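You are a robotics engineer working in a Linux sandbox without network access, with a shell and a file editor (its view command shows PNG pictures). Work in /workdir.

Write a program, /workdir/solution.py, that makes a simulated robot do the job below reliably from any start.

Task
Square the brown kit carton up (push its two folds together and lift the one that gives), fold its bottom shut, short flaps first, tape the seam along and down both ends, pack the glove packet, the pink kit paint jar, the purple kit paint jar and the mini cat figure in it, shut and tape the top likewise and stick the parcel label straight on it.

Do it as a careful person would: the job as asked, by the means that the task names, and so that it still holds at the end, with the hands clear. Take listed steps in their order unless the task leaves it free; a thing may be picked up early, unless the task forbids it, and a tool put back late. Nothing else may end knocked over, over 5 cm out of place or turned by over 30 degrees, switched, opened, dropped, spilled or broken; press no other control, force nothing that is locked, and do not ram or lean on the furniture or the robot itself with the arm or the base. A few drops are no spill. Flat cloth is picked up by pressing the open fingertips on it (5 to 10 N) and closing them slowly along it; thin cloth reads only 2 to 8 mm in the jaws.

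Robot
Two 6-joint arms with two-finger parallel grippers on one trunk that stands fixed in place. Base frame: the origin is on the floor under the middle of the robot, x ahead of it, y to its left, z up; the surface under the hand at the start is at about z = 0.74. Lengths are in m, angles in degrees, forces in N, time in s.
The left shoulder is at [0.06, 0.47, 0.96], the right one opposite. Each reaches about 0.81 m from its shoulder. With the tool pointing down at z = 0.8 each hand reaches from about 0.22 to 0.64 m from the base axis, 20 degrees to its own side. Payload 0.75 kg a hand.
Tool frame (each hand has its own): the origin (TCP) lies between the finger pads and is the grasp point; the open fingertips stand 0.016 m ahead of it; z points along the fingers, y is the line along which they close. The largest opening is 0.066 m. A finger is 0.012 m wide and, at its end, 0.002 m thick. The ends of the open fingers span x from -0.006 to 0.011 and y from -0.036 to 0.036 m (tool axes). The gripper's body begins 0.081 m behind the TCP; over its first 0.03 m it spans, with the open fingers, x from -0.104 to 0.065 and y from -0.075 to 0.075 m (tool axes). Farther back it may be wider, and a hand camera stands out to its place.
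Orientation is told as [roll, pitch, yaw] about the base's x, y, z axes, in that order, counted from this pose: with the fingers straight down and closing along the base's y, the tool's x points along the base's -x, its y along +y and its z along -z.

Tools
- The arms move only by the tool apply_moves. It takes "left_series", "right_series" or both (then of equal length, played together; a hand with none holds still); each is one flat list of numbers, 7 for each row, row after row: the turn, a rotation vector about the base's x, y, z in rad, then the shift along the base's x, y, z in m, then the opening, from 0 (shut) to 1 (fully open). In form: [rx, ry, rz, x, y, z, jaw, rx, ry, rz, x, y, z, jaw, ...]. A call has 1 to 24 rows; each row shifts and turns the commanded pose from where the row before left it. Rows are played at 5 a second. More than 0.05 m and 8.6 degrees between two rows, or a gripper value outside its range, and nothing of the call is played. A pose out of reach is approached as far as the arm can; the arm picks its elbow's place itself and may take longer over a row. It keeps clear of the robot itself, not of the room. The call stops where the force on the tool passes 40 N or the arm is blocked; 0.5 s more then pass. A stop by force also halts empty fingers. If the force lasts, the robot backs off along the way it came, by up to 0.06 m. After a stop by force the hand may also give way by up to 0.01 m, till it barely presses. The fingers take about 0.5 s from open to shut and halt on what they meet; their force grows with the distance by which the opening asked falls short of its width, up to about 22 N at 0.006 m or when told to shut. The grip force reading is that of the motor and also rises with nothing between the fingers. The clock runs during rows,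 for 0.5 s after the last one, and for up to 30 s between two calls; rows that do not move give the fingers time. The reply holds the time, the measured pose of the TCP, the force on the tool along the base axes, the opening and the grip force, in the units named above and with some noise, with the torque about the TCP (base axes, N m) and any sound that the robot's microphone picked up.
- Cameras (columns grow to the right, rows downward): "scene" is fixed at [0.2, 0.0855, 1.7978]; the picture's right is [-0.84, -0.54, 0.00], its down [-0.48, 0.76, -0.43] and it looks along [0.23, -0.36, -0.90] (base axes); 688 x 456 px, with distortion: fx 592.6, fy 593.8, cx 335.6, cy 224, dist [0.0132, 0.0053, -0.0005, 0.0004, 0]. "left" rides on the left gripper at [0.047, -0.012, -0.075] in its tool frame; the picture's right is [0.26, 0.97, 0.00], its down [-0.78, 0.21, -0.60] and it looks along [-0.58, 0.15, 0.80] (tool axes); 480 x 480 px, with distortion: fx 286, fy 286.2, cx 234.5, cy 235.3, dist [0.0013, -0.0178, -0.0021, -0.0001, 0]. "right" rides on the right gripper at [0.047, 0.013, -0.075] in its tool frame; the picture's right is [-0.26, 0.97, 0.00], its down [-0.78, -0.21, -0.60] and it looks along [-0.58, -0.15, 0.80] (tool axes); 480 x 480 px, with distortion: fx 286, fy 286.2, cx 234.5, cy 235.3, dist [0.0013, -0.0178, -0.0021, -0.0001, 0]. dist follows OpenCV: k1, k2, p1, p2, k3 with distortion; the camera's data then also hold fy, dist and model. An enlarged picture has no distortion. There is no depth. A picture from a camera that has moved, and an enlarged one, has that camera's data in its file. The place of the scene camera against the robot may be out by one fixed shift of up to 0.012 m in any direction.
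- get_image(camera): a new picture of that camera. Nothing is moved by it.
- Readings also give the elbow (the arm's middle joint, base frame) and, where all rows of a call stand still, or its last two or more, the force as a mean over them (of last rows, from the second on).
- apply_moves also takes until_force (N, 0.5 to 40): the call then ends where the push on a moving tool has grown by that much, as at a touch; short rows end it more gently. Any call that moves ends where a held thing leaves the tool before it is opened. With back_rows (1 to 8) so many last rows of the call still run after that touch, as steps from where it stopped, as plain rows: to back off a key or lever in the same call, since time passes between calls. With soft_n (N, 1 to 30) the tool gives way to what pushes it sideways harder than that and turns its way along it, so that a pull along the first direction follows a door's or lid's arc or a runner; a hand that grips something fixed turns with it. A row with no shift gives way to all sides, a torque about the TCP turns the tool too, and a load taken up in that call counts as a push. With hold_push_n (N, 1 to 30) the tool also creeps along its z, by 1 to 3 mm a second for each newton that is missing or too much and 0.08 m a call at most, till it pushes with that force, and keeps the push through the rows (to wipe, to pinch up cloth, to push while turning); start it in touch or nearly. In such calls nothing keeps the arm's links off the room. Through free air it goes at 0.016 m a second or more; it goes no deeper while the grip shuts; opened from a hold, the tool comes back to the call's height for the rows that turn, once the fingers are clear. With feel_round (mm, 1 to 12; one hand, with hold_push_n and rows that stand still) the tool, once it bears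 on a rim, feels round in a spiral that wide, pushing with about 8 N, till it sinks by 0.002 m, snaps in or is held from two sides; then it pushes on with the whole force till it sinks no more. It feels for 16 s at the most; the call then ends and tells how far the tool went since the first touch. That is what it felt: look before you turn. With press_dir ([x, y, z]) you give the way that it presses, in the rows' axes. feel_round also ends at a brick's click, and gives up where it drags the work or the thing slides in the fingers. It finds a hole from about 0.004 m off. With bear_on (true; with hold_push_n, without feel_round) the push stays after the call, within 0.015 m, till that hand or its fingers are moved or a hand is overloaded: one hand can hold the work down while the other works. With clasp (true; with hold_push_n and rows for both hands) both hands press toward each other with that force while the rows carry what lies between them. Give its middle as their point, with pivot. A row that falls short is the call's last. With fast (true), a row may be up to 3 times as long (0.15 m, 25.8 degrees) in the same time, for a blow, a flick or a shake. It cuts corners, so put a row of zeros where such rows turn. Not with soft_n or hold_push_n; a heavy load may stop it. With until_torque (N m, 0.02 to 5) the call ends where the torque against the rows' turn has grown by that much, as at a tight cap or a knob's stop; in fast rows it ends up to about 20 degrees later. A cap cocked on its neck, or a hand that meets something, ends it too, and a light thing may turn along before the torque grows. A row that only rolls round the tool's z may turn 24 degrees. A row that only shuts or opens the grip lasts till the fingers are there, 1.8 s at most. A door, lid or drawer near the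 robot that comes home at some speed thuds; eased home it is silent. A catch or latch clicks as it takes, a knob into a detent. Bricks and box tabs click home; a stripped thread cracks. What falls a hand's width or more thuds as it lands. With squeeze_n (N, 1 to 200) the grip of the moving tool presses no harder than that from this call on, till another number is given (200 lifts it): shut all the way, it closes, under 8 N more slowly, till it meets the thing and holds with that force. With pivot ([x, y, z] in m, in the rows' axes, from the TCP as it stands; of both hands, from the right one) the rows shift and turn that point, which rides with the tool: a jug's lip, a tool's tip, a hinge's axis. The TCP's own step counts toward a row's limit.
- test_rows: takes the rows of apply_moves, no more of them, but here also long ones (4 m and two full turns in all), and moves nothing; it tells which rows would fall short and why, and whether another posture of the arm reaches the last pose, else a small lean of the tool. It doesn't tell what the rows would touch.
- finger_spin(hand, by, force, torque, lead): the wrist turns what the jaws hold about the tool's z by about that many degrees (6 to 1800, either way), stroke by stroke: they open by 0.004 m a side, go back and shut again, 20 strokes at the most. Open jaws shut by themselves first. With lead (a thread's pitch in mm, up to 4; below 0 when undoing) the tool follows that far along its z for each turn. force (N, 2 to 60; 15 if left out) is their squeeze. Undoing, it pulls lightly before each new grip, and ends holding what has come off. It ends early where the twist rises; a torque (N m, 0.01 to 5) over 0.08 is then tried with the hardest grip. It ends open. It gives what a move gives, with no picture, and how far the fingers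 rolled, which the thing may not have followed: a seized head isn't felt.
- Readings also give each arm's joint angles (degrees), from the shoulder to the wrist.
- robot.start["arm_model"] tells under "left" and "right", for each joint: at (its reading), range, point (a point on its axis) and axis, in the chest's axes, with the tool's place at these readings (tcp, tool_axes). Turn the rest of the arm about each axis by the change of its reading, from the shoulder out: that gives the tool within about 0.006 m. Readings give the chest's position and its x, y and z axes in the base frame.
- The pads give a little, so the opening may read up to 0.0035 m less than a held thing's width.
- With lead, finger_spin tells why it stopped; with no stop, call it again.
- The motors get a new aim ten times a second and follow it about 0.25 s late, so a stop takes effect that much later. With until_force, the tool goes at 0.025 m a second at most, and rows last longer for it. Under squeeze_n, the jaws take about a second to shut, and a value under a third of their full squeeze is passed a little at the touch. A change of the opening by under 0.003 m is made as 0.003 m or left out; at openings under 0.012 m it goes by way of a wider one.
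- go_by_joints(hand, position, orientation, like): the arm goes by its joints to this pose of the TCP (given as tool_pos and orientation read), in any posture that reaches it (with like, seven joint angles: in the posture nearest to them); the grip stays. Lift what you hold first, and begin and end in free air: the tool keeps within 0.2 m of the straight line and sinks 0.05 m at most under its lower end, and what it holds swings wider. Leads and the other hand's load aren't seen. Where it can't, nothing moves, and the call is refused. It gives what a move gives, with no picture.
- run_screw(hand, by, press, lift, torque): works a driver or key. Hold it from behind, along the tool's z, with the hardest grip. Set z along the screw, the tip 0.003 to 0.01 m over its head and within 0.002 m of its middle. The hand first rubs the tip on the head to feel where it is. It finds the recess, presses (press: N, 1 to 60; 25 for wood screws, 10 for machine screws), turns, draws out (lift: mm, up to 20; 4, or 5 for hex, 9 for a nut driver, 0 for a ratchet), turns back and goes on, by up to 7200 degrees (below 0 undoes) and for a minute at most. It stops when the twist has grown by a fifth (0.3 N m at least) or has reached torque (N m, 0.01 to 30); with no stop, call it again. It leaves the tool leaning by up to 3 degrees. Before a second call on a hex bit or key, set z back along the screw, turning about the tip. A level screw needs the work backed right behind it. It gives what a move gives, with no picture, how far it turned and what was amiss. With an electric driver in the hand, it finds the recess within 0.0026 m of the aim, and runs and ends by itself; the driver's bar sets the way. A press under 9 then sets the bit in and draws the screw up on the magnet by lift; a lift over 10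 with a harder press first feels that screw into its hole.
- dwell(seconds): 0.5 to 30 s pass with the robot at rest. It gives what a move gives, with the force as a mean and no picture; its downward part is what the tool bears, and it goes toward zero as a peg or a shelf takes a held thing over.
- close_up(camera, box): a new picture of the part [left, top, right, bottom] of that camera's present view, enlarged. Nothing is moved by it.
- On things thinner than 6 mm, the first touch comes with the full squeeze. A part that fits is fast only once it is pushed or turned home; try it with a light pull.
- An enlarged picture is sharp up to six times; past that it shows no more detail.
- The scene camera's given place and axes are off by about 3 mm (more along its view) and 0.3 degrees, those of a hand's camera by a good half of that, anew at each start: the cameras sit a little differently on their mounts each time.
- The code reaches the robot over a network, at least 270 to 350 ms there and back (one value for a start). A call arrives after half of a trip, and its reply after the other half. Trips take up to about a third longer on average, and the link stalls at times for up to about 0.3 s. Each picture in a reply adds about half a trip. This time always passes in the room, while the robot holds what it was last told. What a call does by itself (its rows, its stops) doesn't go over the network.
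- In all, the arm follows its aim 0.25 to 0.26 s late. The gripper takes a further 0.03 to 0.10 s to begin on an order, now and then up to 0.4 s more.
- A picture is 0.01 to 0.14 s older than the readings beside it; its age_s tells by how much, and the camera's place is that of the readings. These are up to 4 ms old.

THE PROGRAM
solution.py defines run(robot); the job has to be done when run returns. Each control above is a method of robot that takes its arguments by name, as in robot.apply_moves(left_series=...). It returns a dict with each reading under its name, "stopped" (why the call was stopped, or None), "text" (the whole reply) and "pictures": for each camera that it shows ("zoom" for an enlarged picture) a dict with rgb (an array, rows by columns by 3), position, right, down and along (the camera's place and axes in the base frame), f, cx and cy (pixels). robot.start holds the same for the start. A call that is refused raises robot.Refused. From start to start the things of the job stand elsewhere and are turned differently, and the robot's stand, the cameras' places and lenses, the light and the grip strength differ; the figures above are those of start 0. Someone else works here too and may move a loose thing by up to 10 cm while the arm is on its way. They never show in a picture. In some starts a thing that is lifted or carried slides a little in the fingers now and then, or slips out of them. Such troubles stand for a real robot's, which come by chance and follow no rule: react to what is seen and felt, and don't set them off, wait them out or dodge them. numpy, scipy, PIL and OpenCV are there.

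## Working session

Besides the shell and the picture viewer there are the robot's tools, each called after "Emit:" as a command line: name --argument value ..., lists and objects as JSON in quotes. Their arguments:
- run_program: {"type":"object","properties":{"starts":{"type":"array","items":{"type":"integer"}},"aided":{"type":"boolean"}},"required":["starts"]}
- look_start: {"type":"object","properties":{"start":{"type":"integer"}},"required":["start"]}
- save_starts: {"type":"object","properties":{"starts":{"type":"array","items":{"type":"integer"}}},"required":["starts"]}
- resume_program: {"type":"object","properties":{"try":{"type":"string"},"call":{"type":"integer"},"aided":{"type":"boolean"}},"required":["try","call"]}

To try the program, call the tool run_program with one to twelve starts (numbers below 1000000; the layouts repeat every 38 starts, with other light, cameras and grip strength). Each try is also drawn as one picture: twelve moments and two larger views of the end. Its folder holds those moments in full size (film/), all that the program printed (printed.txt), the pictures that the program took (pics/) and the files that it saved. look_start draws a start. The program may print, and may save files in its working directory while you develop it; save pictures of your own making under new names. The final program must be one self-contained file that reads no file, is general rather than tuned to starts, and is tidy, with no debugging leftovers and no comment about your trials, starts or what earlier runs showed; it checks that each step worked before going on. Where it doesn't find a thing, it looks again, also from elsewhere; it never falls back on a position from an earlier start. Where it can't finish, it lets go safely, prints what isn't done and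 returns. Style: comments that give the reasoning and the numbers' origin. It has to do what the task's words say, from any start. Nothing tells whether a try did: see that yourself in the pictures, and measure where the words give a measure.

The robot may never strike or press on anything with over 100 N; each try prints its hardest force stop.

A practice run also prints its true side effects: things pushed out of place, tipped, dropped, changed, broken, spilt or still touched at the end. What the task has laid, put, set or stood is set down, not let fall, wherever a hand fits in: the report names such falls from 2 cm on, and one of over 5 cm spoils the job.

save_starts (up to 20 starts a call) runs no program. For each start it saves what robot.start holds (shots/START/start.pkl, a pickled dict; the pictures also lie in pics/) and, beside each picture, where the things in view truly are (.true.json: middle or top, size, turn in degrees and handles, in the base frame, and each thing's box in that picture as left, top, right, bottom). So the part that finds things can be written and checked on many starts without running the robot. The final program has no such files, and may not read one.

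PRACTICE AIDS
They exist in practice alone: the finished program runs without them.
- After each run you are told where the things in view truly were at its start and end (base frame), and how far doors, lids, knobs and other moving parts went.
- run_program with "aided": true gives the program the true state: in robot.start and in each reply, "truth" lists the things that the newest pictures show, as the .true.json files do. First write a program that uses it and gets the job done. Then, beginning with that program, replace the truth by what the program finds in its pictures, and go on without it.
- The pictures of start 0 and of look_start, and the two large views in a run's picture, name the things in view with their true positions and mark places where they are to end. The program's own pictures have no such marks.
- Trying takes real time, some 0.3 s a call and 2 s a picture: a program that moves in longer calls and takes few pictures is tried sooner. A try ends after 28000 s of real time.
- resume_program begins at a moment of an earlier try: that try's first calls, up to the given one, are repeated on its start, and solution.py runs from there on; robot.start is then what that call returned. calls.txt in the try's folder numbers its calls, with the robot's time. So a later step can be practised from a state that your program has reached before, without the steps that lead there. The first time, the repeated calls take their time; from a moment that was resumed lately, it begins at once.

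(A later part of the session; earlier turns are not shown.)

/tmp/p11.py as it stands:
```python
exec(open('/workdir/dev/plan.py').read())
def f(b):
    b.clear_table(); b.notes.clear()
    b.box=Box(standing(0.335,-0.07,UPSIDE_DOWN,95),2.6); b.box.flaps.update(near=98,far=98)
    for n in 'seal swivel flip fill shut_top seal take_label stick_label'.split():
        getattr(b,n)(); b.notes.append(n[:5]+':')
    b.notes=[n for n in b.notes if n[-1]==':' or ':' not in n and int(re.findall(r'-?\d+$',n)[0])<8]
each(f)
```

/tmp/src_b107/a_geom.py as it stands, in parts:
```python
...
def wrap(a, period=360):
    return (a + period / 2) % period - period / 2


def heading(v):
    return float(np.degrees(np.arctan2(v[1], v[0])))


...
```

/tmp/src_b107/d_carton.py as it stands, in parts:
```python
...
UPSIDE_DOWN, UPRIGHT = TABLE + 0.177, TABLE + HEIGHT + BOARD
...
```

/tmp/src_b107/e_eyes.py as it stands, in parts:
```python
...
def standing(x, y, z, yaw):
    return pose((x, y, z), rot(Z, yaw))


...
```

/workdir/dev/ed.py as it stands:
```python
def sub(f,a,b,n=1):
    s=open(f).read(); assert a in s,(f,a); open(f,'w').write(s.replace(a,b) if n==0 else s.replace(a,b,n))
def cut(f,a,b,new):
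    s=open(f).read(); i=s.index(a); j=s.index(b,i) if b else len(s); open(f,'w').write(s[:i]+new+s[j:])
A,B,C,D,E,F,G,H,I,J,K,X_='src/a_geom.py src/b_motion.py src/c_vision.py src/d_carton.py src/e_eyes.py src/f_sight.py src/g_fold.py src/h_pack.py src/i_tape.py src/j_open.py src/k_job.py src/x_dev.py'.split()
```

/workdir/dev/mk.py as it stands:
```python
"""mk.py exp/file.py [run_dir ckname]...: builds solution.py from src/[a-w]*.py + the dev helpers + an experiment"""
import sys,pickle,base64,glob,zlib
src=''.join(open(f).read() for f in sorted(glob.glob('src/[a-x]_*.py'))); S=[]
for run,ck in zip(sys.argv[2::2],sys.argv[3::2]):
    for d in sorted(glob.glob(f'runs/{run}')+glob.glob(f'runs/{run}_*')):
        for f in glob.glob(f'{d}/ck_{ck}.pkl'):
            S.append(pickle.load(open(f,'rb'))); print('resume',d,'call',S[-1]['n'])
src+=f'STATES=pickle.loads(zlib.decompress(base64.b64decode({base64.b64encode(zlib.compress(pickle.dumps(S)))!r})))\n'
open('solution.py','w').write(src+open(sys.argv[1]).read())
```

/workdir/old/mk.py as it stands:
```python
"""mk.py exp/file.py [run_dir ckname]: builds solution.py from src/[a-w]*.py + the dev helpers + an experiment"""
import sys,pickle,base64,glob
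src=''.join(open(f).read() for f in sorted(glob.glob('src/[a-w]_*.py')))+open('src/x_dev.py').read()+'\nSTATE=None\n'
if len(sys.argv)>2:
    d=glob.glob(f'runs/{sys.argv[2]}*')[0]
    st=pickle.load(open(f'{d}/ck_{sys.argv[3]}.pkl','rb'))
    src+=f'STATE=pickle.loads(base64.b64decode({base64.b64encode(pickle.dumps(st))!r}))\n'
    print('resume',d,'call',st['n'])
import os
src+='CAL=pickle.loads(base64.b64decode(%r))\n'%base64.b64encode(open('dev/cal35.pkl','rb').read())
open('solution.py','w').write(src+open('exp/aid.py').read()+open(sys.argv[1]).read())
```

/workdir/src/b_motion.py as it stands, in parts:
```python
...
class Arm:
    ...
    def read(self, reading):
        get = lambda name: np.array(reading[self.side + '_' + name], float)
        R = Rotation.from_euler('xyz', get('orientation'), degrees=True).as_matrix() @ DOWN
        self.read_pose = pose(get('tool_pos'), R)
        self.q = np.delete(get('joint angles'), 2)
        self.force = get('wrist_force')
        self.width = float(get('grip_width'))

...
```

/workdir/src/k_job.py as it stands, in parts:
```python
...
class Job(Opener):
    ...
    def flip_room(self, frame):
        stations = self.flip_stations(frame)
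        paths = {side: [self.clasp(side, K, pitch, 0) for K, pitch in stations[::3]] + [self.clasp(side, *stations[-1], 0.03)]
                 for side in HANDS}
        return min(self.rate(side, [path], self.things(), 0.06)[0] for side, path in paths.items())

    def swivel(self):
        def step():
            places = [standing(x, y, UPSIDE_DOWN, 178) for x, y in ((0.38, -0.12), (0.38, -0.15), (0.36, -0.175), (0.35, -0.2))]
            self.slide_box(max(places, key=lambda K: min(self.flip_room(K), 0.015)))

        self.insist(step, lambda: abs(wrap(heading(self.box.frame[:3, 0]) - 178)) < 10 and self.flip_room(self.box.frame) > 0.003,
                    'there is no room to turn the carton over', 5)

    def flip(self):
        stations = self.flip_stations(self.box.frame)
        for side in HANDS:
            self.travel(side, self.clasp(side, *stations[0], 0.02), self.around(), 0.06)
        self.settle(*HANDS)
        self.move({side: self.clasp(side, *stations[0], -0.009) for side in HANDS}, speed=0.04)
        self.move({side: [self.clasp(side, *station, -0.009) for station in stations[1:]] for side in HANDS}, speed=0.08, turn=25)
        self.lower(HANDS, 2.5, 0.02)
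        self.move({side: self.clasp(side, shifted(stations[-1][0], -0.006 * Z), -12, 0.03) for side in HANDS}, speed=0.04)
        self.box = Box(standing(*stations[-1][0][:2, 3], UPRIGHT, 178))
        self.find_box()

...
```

```bash
cd /workdir; cat src/e_eyes.py; cat /tmp/p13.py
```

```text
# ---------------------------------------------------------------- finding things

PACKET, PINK, PURPLE, CAT = 'glove packet', 'pink jar', 'purple jar', 'cat figure'
FEEDER, GUN, LEAFLET = 'label feeder', 'tape gun', 'leaflet'
SIZES = {PACKET: (0.09, 0.048, 0.026), PINK: (0.048, 0.048, 0.05), PURPLE: (0.048, 0.048, 0.05), CAT: (0.048, 0.031, 0.077),
         FEEDER: (0.12, 0.145, 0.077), GUN: (0.31, 0.13, 0.06), LEAFLET: (0.1, 0.43, 0.29)}
# Where these boxes lie in their things' frames, if not at the origin. The leaflet leans back.
MIDDLES = {FEEDER: pose((0, 0.014, -0.0375)), GUN: pose((-0.035, -0.009, 0)), LEAFLET: pose((0.087, 0, 0.125), rot(Y, 15))}
JAR = [(1, ring(0, 0.0158, 0.025)), (-0.8, ring(0.0162, 0.022, 0.025))]
# For each thing: the height of its frame, the turns to try, and its pattern, measured in close-ups.
# The feeder's frame is that of the label, which juts out toward -y. The gun's is its roll's,
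# and the leaflet's is in the middle of its foot.
LOOKS = {
    PINK: (0.025, [0], [('pink', *patch) for patch in JAR]),
    PURPLE: (0.025, [0], [('purple', *patch) for patch in JAR]),
    PACKET: (0.013, range(0, 360, 10), [('blue', 0.8, border(-0.045, 0.045, 0, 0.024, 0.013, -0.004, 0.002)),
                                        ('blue', -0.6, border(-0.045, 0.045, -0.024, 0, 0.013, -0.004, 0.002)),
                                        ('light', 0.5, border(-0.045, 0.045, -0.024, 0, 0.013, -0.004, 0.002)),
                                        ('light', -0.5, border(-0.045, 0.045, -0.024, 0, 0.013, 0.004, 0.002))]),
    FEEDER: (0.075, range(0, 360, 6), [('light', 1, border(-0.038, 0.038, -0.057, 0.057, 0, -0.005, 0.0025)),
                                       ('light', -0.7, border(-0.038, 0.038, -0.057, 0.057, 0, 0.005, 0.0025)),
                                       ('light', -0.3, rectangle(-0.055, 0.055, 0.06, 0.08, 0, 0.005))]),
    GUN: (0.029, range(0, 360, 5), [('red', 0.4, ring(0.026, 0.037, 0.025, 0.003)), ('orange', 0.3, ring(0.039, 0.05, 0.025, 0.003)),
                                    ('red', 0.4, rectangle(-0.185, -0.07, -0.034, -0.015, 0)),
                                    ('red', -0.2, rectangle(-0.185, -0.07, -0.054, -0.036, 0)),
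                                    ('red', -0.2, rectangle(-0.185, -0.07, -0.013, 0.005, 0))]),
    LEAFLET: (0, range(-20, 21, 2), [('white', 1, rectangle(0.002, 0.014, -0.21, 0.21, 0.003, 0.006)),
                                     ('white', -1, rectangle(-0.014, -0.002, -0.21, 0.21, 0, 0.006))])}
# The cat is as grey as the table and shows only by its shape, here in mm: head, body, muzzle,
# ears, arms and legs.
CAT_PARTS = np.array([[(0, 1.5, 19), (17.5, 14.7, 12.5)], [(0, 2.5, -9), (13.5, 12.5, 18.5)], [(0, -11, 14), (6, 5, 5)]]
                     + [[(sign * x, 1.5, z), half] for sign in (-1, 1) for x, z, half in (
                         (12.5, 34, (6, 3, 9)), (18.5, -10.5, (6, 5, 10)), (8, -27, (5, 9, 11.5)))]) / 1000
# The scores from which a match is believed, about midway between true and false ones.
SURE = {PINK: 0.5, PURPLE: 0.5, PACKET: 0.33, FEEDER: 0.4, GUN: 0.33, CAT: 0.28, LEAFLET: 0.2}
# Each hand looks from these places (x, y, height) at these spots on the table, with its wrist
# rolled by so much. They differ in all the joints, so that each joint's error shows.
SURVEY = {'left': [((0.27, 0.27, 1.10), (0.42, 0.28), 0), ((0.36, 0.27, 1.09), (0.54, 0.14), 60),
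                   ((0.45, 0.17, 1.04), (0.47, -0.12), 60), ((0.42, 0.07, 1.08), (0.52, -0.12), 120),
                   ((0.30, 0.03, 1.02), (0.42, -0.22), -120), ((0.26, 0.12, 1.08), (0.42, -0.04), 0)],
          'right': [((0.30, -0.52, 1.09), (0.47, -0.60), 0), ((0.44, -0.46, 1.06), (0.46, -0.62), 120),
                    ((0.47, -0.42, 1.05), (0.45, -0.20), 60), ((0.42, -0.14, 1.07), (0.52, 0.0), -120),
                    ((0.29, -0.12, 1.05), (0.45, -0.25), 120), ((0.27, -0.33, 1.10), (0.44, -0.22), 0)]}


def box_points(size):
    x, y, z = np.asarray(size) / 2
    return solid((-z, -x, x, -y, y), (z, -x, x, -y, y), 0.012)


def standing(x, y, z, yaw):
    return pose((x, y, z), rot(Z, yaw))


class Eyes(Body):
    def __init__(self, robot):
        super().__init__(robot)
        self.box = None
        self.places = {}  # the frames of the loose things on the table
        self.confirmed = self.front = self.left_edge = None
        self.overhead = View(robot.start['pictures']['scene'])
        self.overhead_fix = np.eye(4)
        self.mounts = {side: inv(arm.read_pose) @ camera_pose(robot.start['pictures'][side])
                       for side, arm in self.arms.items()}
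        self.mount_fix = dict.fromkeys(HANDS, np.eye(4))
        self.homes = {side: self.choose_home(side) for side in HANDS}

    def choose_home(self, side):
        """Where the scene camera looks over an arm, that arm waits turned outward."""
        work = np.array(list(product(np.arange(0.26, 0.6, 0.05), np.arange(-0.28, 0.06, 0.05), (TABLE, 0.98))))
        sight = cKDTree(np.linspace(work, self.overhead.T[:3, 3], 50).reshape(-1, 3))

        def clear(T):
            return min(sight.query(at(T, hand_points(side, OPENING)))[0].min(),
                       sight.query(link_points(side, ik(side, T)))[0].min() - LINK_RADIUS, 0.025)

        turns = (0, 25, 50, 75, 100) if side == 'left' else (0, -25, -50, -75)
        return max((turned(HOME[side], Z, turn, SHOULDER[side]) for turn in turns), key=clear)

    def things(self, without=()):
        return [(frame @ MIDDLES.get(name, np.eye(4)), SIZES[name]) for name, frame in self.places.items() if name not in without]

    def around(self, without=()):
        """The things on the table and the carton as boxes, less the named things and flaps."""
        return self.things(without) + (self.box.parts(without) if self.box else [])

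    def aim_camera(self, side, eye, target, roll):
        """The tool's pose for a look at the target, which is kept above the fingers in the picture."""
        along = unit(np.subtract(target, eye))
        outward = unit((np.asarray(eye) - SHOULDER[side]) * vec(1, 1, 0))
        right = unit(np.cross(rot(along, roll) @ (outward + Z), along))
        axes = rot(right, -16) @ np.column_stack([right, np.cross(along, right), along])
        return pose(eye, axes) @ inv(self.mounts[side])

    def view(self, picture, side=None):
        """A picture with its camera's corrected pose, and with the robot masked out."""
        view = View(picture)
        if side:
            q = ik(side, view.given @ inv(self.mounts[side]))
            view.side, view.q = side, self.arms[side].q if q is None else q
        self.place_camera(view)
        for arm in self.arms.values():
            if arm.side == side:
                for finger in finger_points(arm.width):
                    view.hide(at(arm.true_pose(view.q), finger), 8)
            else:
                view.hide_balls(at(arm.tcp, hand_points(arm.side, arm.width)[::3]), 0.016)
                view.hide_balls(np.vstack([link_points(arm.side, arm.q + arm.zero), SHOULDER[arm.side] - 0.06 * Z]), 0.055)
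        view.balance()
        return view

    def place_camera(self, view):
        side = view.side
        view.T = (self.arms[side].true_pose(view.q) @ self.mounts[side] @ self.mount_fix[side] if side
                  else self.overhead_fix @ view.given)

    def look(self, camera):
        return self.view(self.call('get_image', camera=camera)['pictures'][camera], camera if camera in HANDS else None)

    def look_down(self, middle, radius):
        """An enlarged part of the scene camera's picture."""
        half = self.overhead.K[0, 0] * radius / norm(middle - self.overhead.T[:3, 3]) * vec(1.3, 1)
        corners = np.clip(self.overhead.pixels(middle) + [-half, half], 0, np.subtract(self.overhead.free.shape[::-1], 1))
        return self.view(self.call('close_up', camera='scene', box=corners.astype(int).ravel().tolist())['pictures']['zoom'])

    def go_home(self, *sides):
        for side in sides:
            if norm(self.arms[side].goal - self.homes[side]) > 0.001:
                self.travel(side, self.homes[side], self.around())

    def look_round(self, side, stations):
        """Views from those of these stations that the hand has room for."""
        views = []
        for eye, target, roll in stations:
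            T = self.aim_camera(side, eye, (*target, TABLE), roll)
            if self.rate(side, [[T]], self.around(), OPENING)[0] > 0.012:
                self.travel(side, T, self.around(), OPENING)
                views.append(self.look(side))
        self.go_home(side)
        return views

    def look_everywhere(self):
        views = [self.look('scene'), self.look_down(vec(0.45, -0.23, TABLE), 0.25), self.look_down(vec(0.45, 0.17, 0.77), 0.22)]
        return views + [view for side in HANDS for view in self.look_round(side, SURVEY[side])]

    def find_edges(self, views):
        """The table's front and left edges: where the plan of it gets darker along its whole length."""
        light, points = plan(views, 'light', TABLE), grid(TABLE)
        xs, ys = points[:, 0, 0], points[0, :, 1]
        rise = np.median((np.roll(light, -1, 0) - np.roll(light, 1, 0))[:, (ys > -0.7) & (ys < 0.3)], 1)
        fall = np.median((np.roll(light, 1, 1) - np.roll(light, -1, 1))[(xs > 0.35) & (xs < 0.7)], 0)
        self.front = xs[np.argmax(rise * (xs > 0.16) * (xs < 0.33))]
        self.left_edge = ys[np.argmax(fall * (ys > 0.3) * (ys < 0.56))]

    def match(self, name, views, near=vec(0.45, 0, 0), radius=1.0, decoys=()):
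        """The score and the frame of a thing's best match within that distance from a point."""
        points = grid(TABLE + 0.03)
        away = lambda point: np.linalg.norm((points - point)[..., :2], axis=-1)
        x, y = points[..., 0], points[..., 1]
        allowed = (away(near) < radius) & (x > self.front + 0.02) & (y < self.left_edge - 0.015)
        allowed &= x > 0.58 if name == LEAFLET else x < 0.7
        for decoy in decoys:
            allowed &= away(decoy) > 0.03
        if name != CAT:
            height, yaws, pattern = LOOKS[name]
            score = lambda T: likeness(views, pattern, T)[0]
            frame = refine(score, search(views, pattern, TABLE + height, yaws, allowed), 3 * (len(yaws) > 1))
            return score(frame), frame
        # Drawing the cat is slow, so it is only tried where something grey stands up from the table.
        for T, size in self.around([CAT]):
            allowed &= (np.abs(at(inv(T), points)) - np.divide(size, 2))[..., :2].max(-1) > 0.008
        relief = (np.prod([plan(views, 'relief', TABLE + z) for z in (0.03, 0.045, 0.06)], 0) ** (1 / 3) + 1e-6) * allowed
        peaks = np.argwhere((relief == ndimage.maximum_filter(relief, 9)) & allowed)
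        spots = [(points[i, j], relief[i, j] / relief.max()) for i, j in peaks] if radius > 0.03 else [(near, 1)]
        matches = [(0, pose(near))]
        for spot, share in sorted(spots, key=lambda spot: -spot[1])[:4]:
            score, frame = match_figure(views, CAT_PARTS, vec(*spot[:2], TABLE + SIZES[CAT][2] / 2), range(0, 360, 15), 0.02)
            matches.append((score * (1 + share) / 2, frame))
        return max(matches, key=lambda match: match[0])

    def survey(self):
        """Finds everything, and with it the errors of the arms and cameras."""
        for side in HANDS + HANDS:  # one hand may be in the other's way at first
            if norm(self.arms[side].goal[:3, 3] - self.homes[side][:3, 3]) > 0.001:
                self.jump(side, ik(side, self.homes[side]))
        for _ in range(3):
            views = self.look_everywhere()
            # Only the scene camera is well placed as yet, so its wide picture counts four times.
            flat = search(views[:1] * 3 + views, FLAT, TABLE, range(-150, -29, 5), grid(0)[..., 0] < 0.66)
            if self.calibrate(views[1:], flat):
                break
        else:
            raise Trouble('the flat carton is not to be seen')
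        self.place_camera(views[0])
        self.find_edges(views)
        for name in (LEAFLET, FEEDER, GUN, PINK, PURPLE, PACKET, CAT):
            score, self.places[name] = self.match(name, views)
            if score < SURE[name]:
                self.find_again(name)

    def look_closer(self, name, near):
        side = min(HANDS, key=lambda side: norm(near - SHOULDER[side]))
        back = unit((SHOULDER[side] - near) * vec(1, 1, 0))
        far = max(0.07, norm(near - SHOULDER[side]) - 0.58)
        eyes = [(near + out * rot(Z, aside) @ back, aside) for out in (far, far + 0.09) for aside in (-45, 45)]
        views = [self.look_down(near, 0.15)] + self.look_round(side, [((*eye[:2], 1.05), near[:2], roll) for eye, roll in eyes])
        return self.match(name, views, near, 0.14)

    def find_again(self, name):
        """Looks for a thing from several sides near its last place, and then all over the table."""
        self.go_home(*HANDS)
        matches, views = [self.look_closer(name, self.places[name][:3, 3])], []
        while matches[-1][0] < SURE[name] and len(matches) < 4:
            views = views or self.look_everywhere()
            guess = self.match(name, views, decoys=[frame[:3, 3] for _, frame in matches])[1]
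            matches.append(self.look_closer(name, guess[:3, 3]))
        score, self.places[name] = max(matches, key=lambda match: match[0])
        if score < 0.6 * SURE[name]:
            raise Trouble(f'the {name} is not to be seen')

    def check_place(self, side, name):
        """Looks at a thing from the hand just over it, or else the scene camera. Gives the move from its supposed place to its true
        one, or None if the hand had to go and look for it."""
        old = self.places[name]
        score, frame = self.match(name, [self.look(side) if side else self.look_down(old[:3, 3], 0.13)], old[:3, 3], 0.02)
        if score >= SURE[name]:
            self.places[name] = slid(old, (*(frame - old)[:2, 3], wrap(heading(frame[:3, 0]) - heading(old[:3, 0]), 180)))
        elif old is not self.confirmed:
            self.find_again(name)
            if norm((self.places[name] - old)[:2, 3]) < 0.01:  # it is there, but shows badly from above
                self.confirmed = self.places[name]
            return None
        return self.places[name] @ inv(old)

    def calibrate(self, views, first):
        """Fits the errors of the arms and cameras, so that all views agree on the flat carton's
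        edges. The spreads are those that the robot's description gives, in degrees and mm."""
        arm_spread = [0.7, 0.4, 0.4, 2.5, 1.5, 2.5] + [3] * 3 + [0.15] * 3 + [1.5] * 3 + [0.2] * 3
        spread = vec(30, 30, 10, *[8] * 3, *[0.3] * 3, *arm_spread * 2)
        edges, self.box = flat_edges(), Tube(first)

        def adopt(p):
            self.box.frame = slid(first, p[:3] * (0.001, 0.001, 1))
            self.overhead_fix = nudge(p[3:9], self.overhead.given[:3, 3])
            for (side, arm), (zero, base, mount) in zip(self.arms.items(), p[9:].reshape(2, 3, 6)):
                arm.zero, arm.base, self.mount_fix[side] = zero, nudge(base, SHOULDER[side]), nudge(mount)
            for view in views:
                self.place_camera(view)

        def misses(p):
            adopt(p)
            points = at(self.box.frame, edges[:, 0])
            return [((view.pixels(points[found]) - pixels[found]) * normals[found]).sum(1)
                    for view, (found, pixels, normals) in zip(views, steps)]

        def costs(p):
            # Edges that were mistaken for others weigh little; neighbours share their errors.
            miss, scale = np.concatenate(misses(p)), reach / 5
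            return np.r_[np.sign(miss) * scale * np.sqrt(np.log1p((miss / scale) ** 2)) / 2, p / spread]

        p = np.zeros(len(spread))
        images = [tint(view, 'brown') * np.exp(np.minimum(view.colours[..., 0], 0)) for view in views]
        for reach in (40, 25, 12, 5, 3):
            adopt(p)
            steps = [find_steps(view, image, at(self.box.frame, edges), reach, 0.15) for view, image in zip(views, images)]
            p = least_squares(costs, p, x_scale=spread, max_nfev=6).x
        good = [(view.side, (np.abs(miss) < 1).sum()) for view, miss in zip(views, misses(p))]
        return all(sum(count for other, count in good if other == side) > 100 for side in HANDS)


exec(open('/workdir/dev/plan.py').read())
def f(b):
    b.clear_table(); b.notes=[]; o=''
    for h in (165,178,190,202): o+=f'\n {h} '+' | '.join(' '.join(f'{max(-99,round(b.flip_room(standing(x,y,UPSIDE_DOWN,h))*1e3)):3d}' for y in (-0.08,-0.11,-0.14,-0.17)) for x in (0.30,0.33,0.36,0.39))
    return o
each(f,[0,29,31,3,30])
```

```bash
cd /workdir; cat > /tmp/e1.py <<'EOF'
exec(open('dev/ed.py').read())
sub(K,'''            places = [standing(x, y, UPSIDE_DOWN, 178) for x, y in ((0.38, -0.12), (0.38, -0.15), (0.36, -0.175), (0.35, -0.2))]
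''','''            places = [standing(x, y, UPSIDE_DOWN, yaw) for yaw in (178, 190) for x in (0.38, 0.36, 0.34) for y in (-0.12, -0.14)]
''')
sub(K,'''abs(wrap(heading(self.box.frame[:3, 0]) - 178)) < 10 and self.flip_room(self.box.frame) > 0.003,''','''abs(wrap(heading(self.box.frame[:3, 0]) - 184)) < 16 and self.flip_room(self.box.frame) > 0.004,''')
sub(K,'''UPRIGHT, 178))''','''UPRIGHT, heading(self.box.frame[:3, 0])))''')
EOF
python3 /tmp/e1.py; cat exp/f3.py; export OMP_NUM_THREADS=1; time python3 /tmp/p11.py 0 29 31 3 30 7
```

```text
def run(robot):
    b=Bot(robot,STATES); b.steps(*ALL)
0 seal: swive: flip: fill: shut_: plan_s.l7 seal: take_: stick:  [615 calls 3137 rows 14s]
29 seal: swive: flip: fill: shut_: plan_s.l7 seal: take_: stick:  [601 calls 3143 rows 13s]
31 seal: swive: flip: fill: shut_: plan_s.l7 seal: take_: stick:  [604 calls 3125 rows 14s]
3 prefer.r30 plan_s.l14 plan_s.r18 prefer.l8 hold_s.l29 slide.l14 slide.r30 TROUBLE the left hand has no room in seal>tape_end>insist>insist>step>place_box>insist>insist>step>slide_box>slide>best>best [147 calls 674 rows 3s]
30 prefer.r30 plan_s.l14 plan_s.r22 prefer.l8 hold_s.l29 slide.l14 slide.r30 TROUBLE the left hand has no room in seal>tape_end>insist>insist>step>place_box>insist>insist>step>slide_box>slide>best>best [156 calls 688 rows 3s]
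7 seal: swive: flip: fill: shut_: plan_s.l7 seal: take_: stick:  [618 calls 3176 rows 12s]
real	0m32.115s
user	0m57.261s
sys	0m0.153s
```

```bash
cd /workdir; python3 dev/mk.py exp/f3.py; cp -r src /tmp/src_b108
```

```text
(no output)
```

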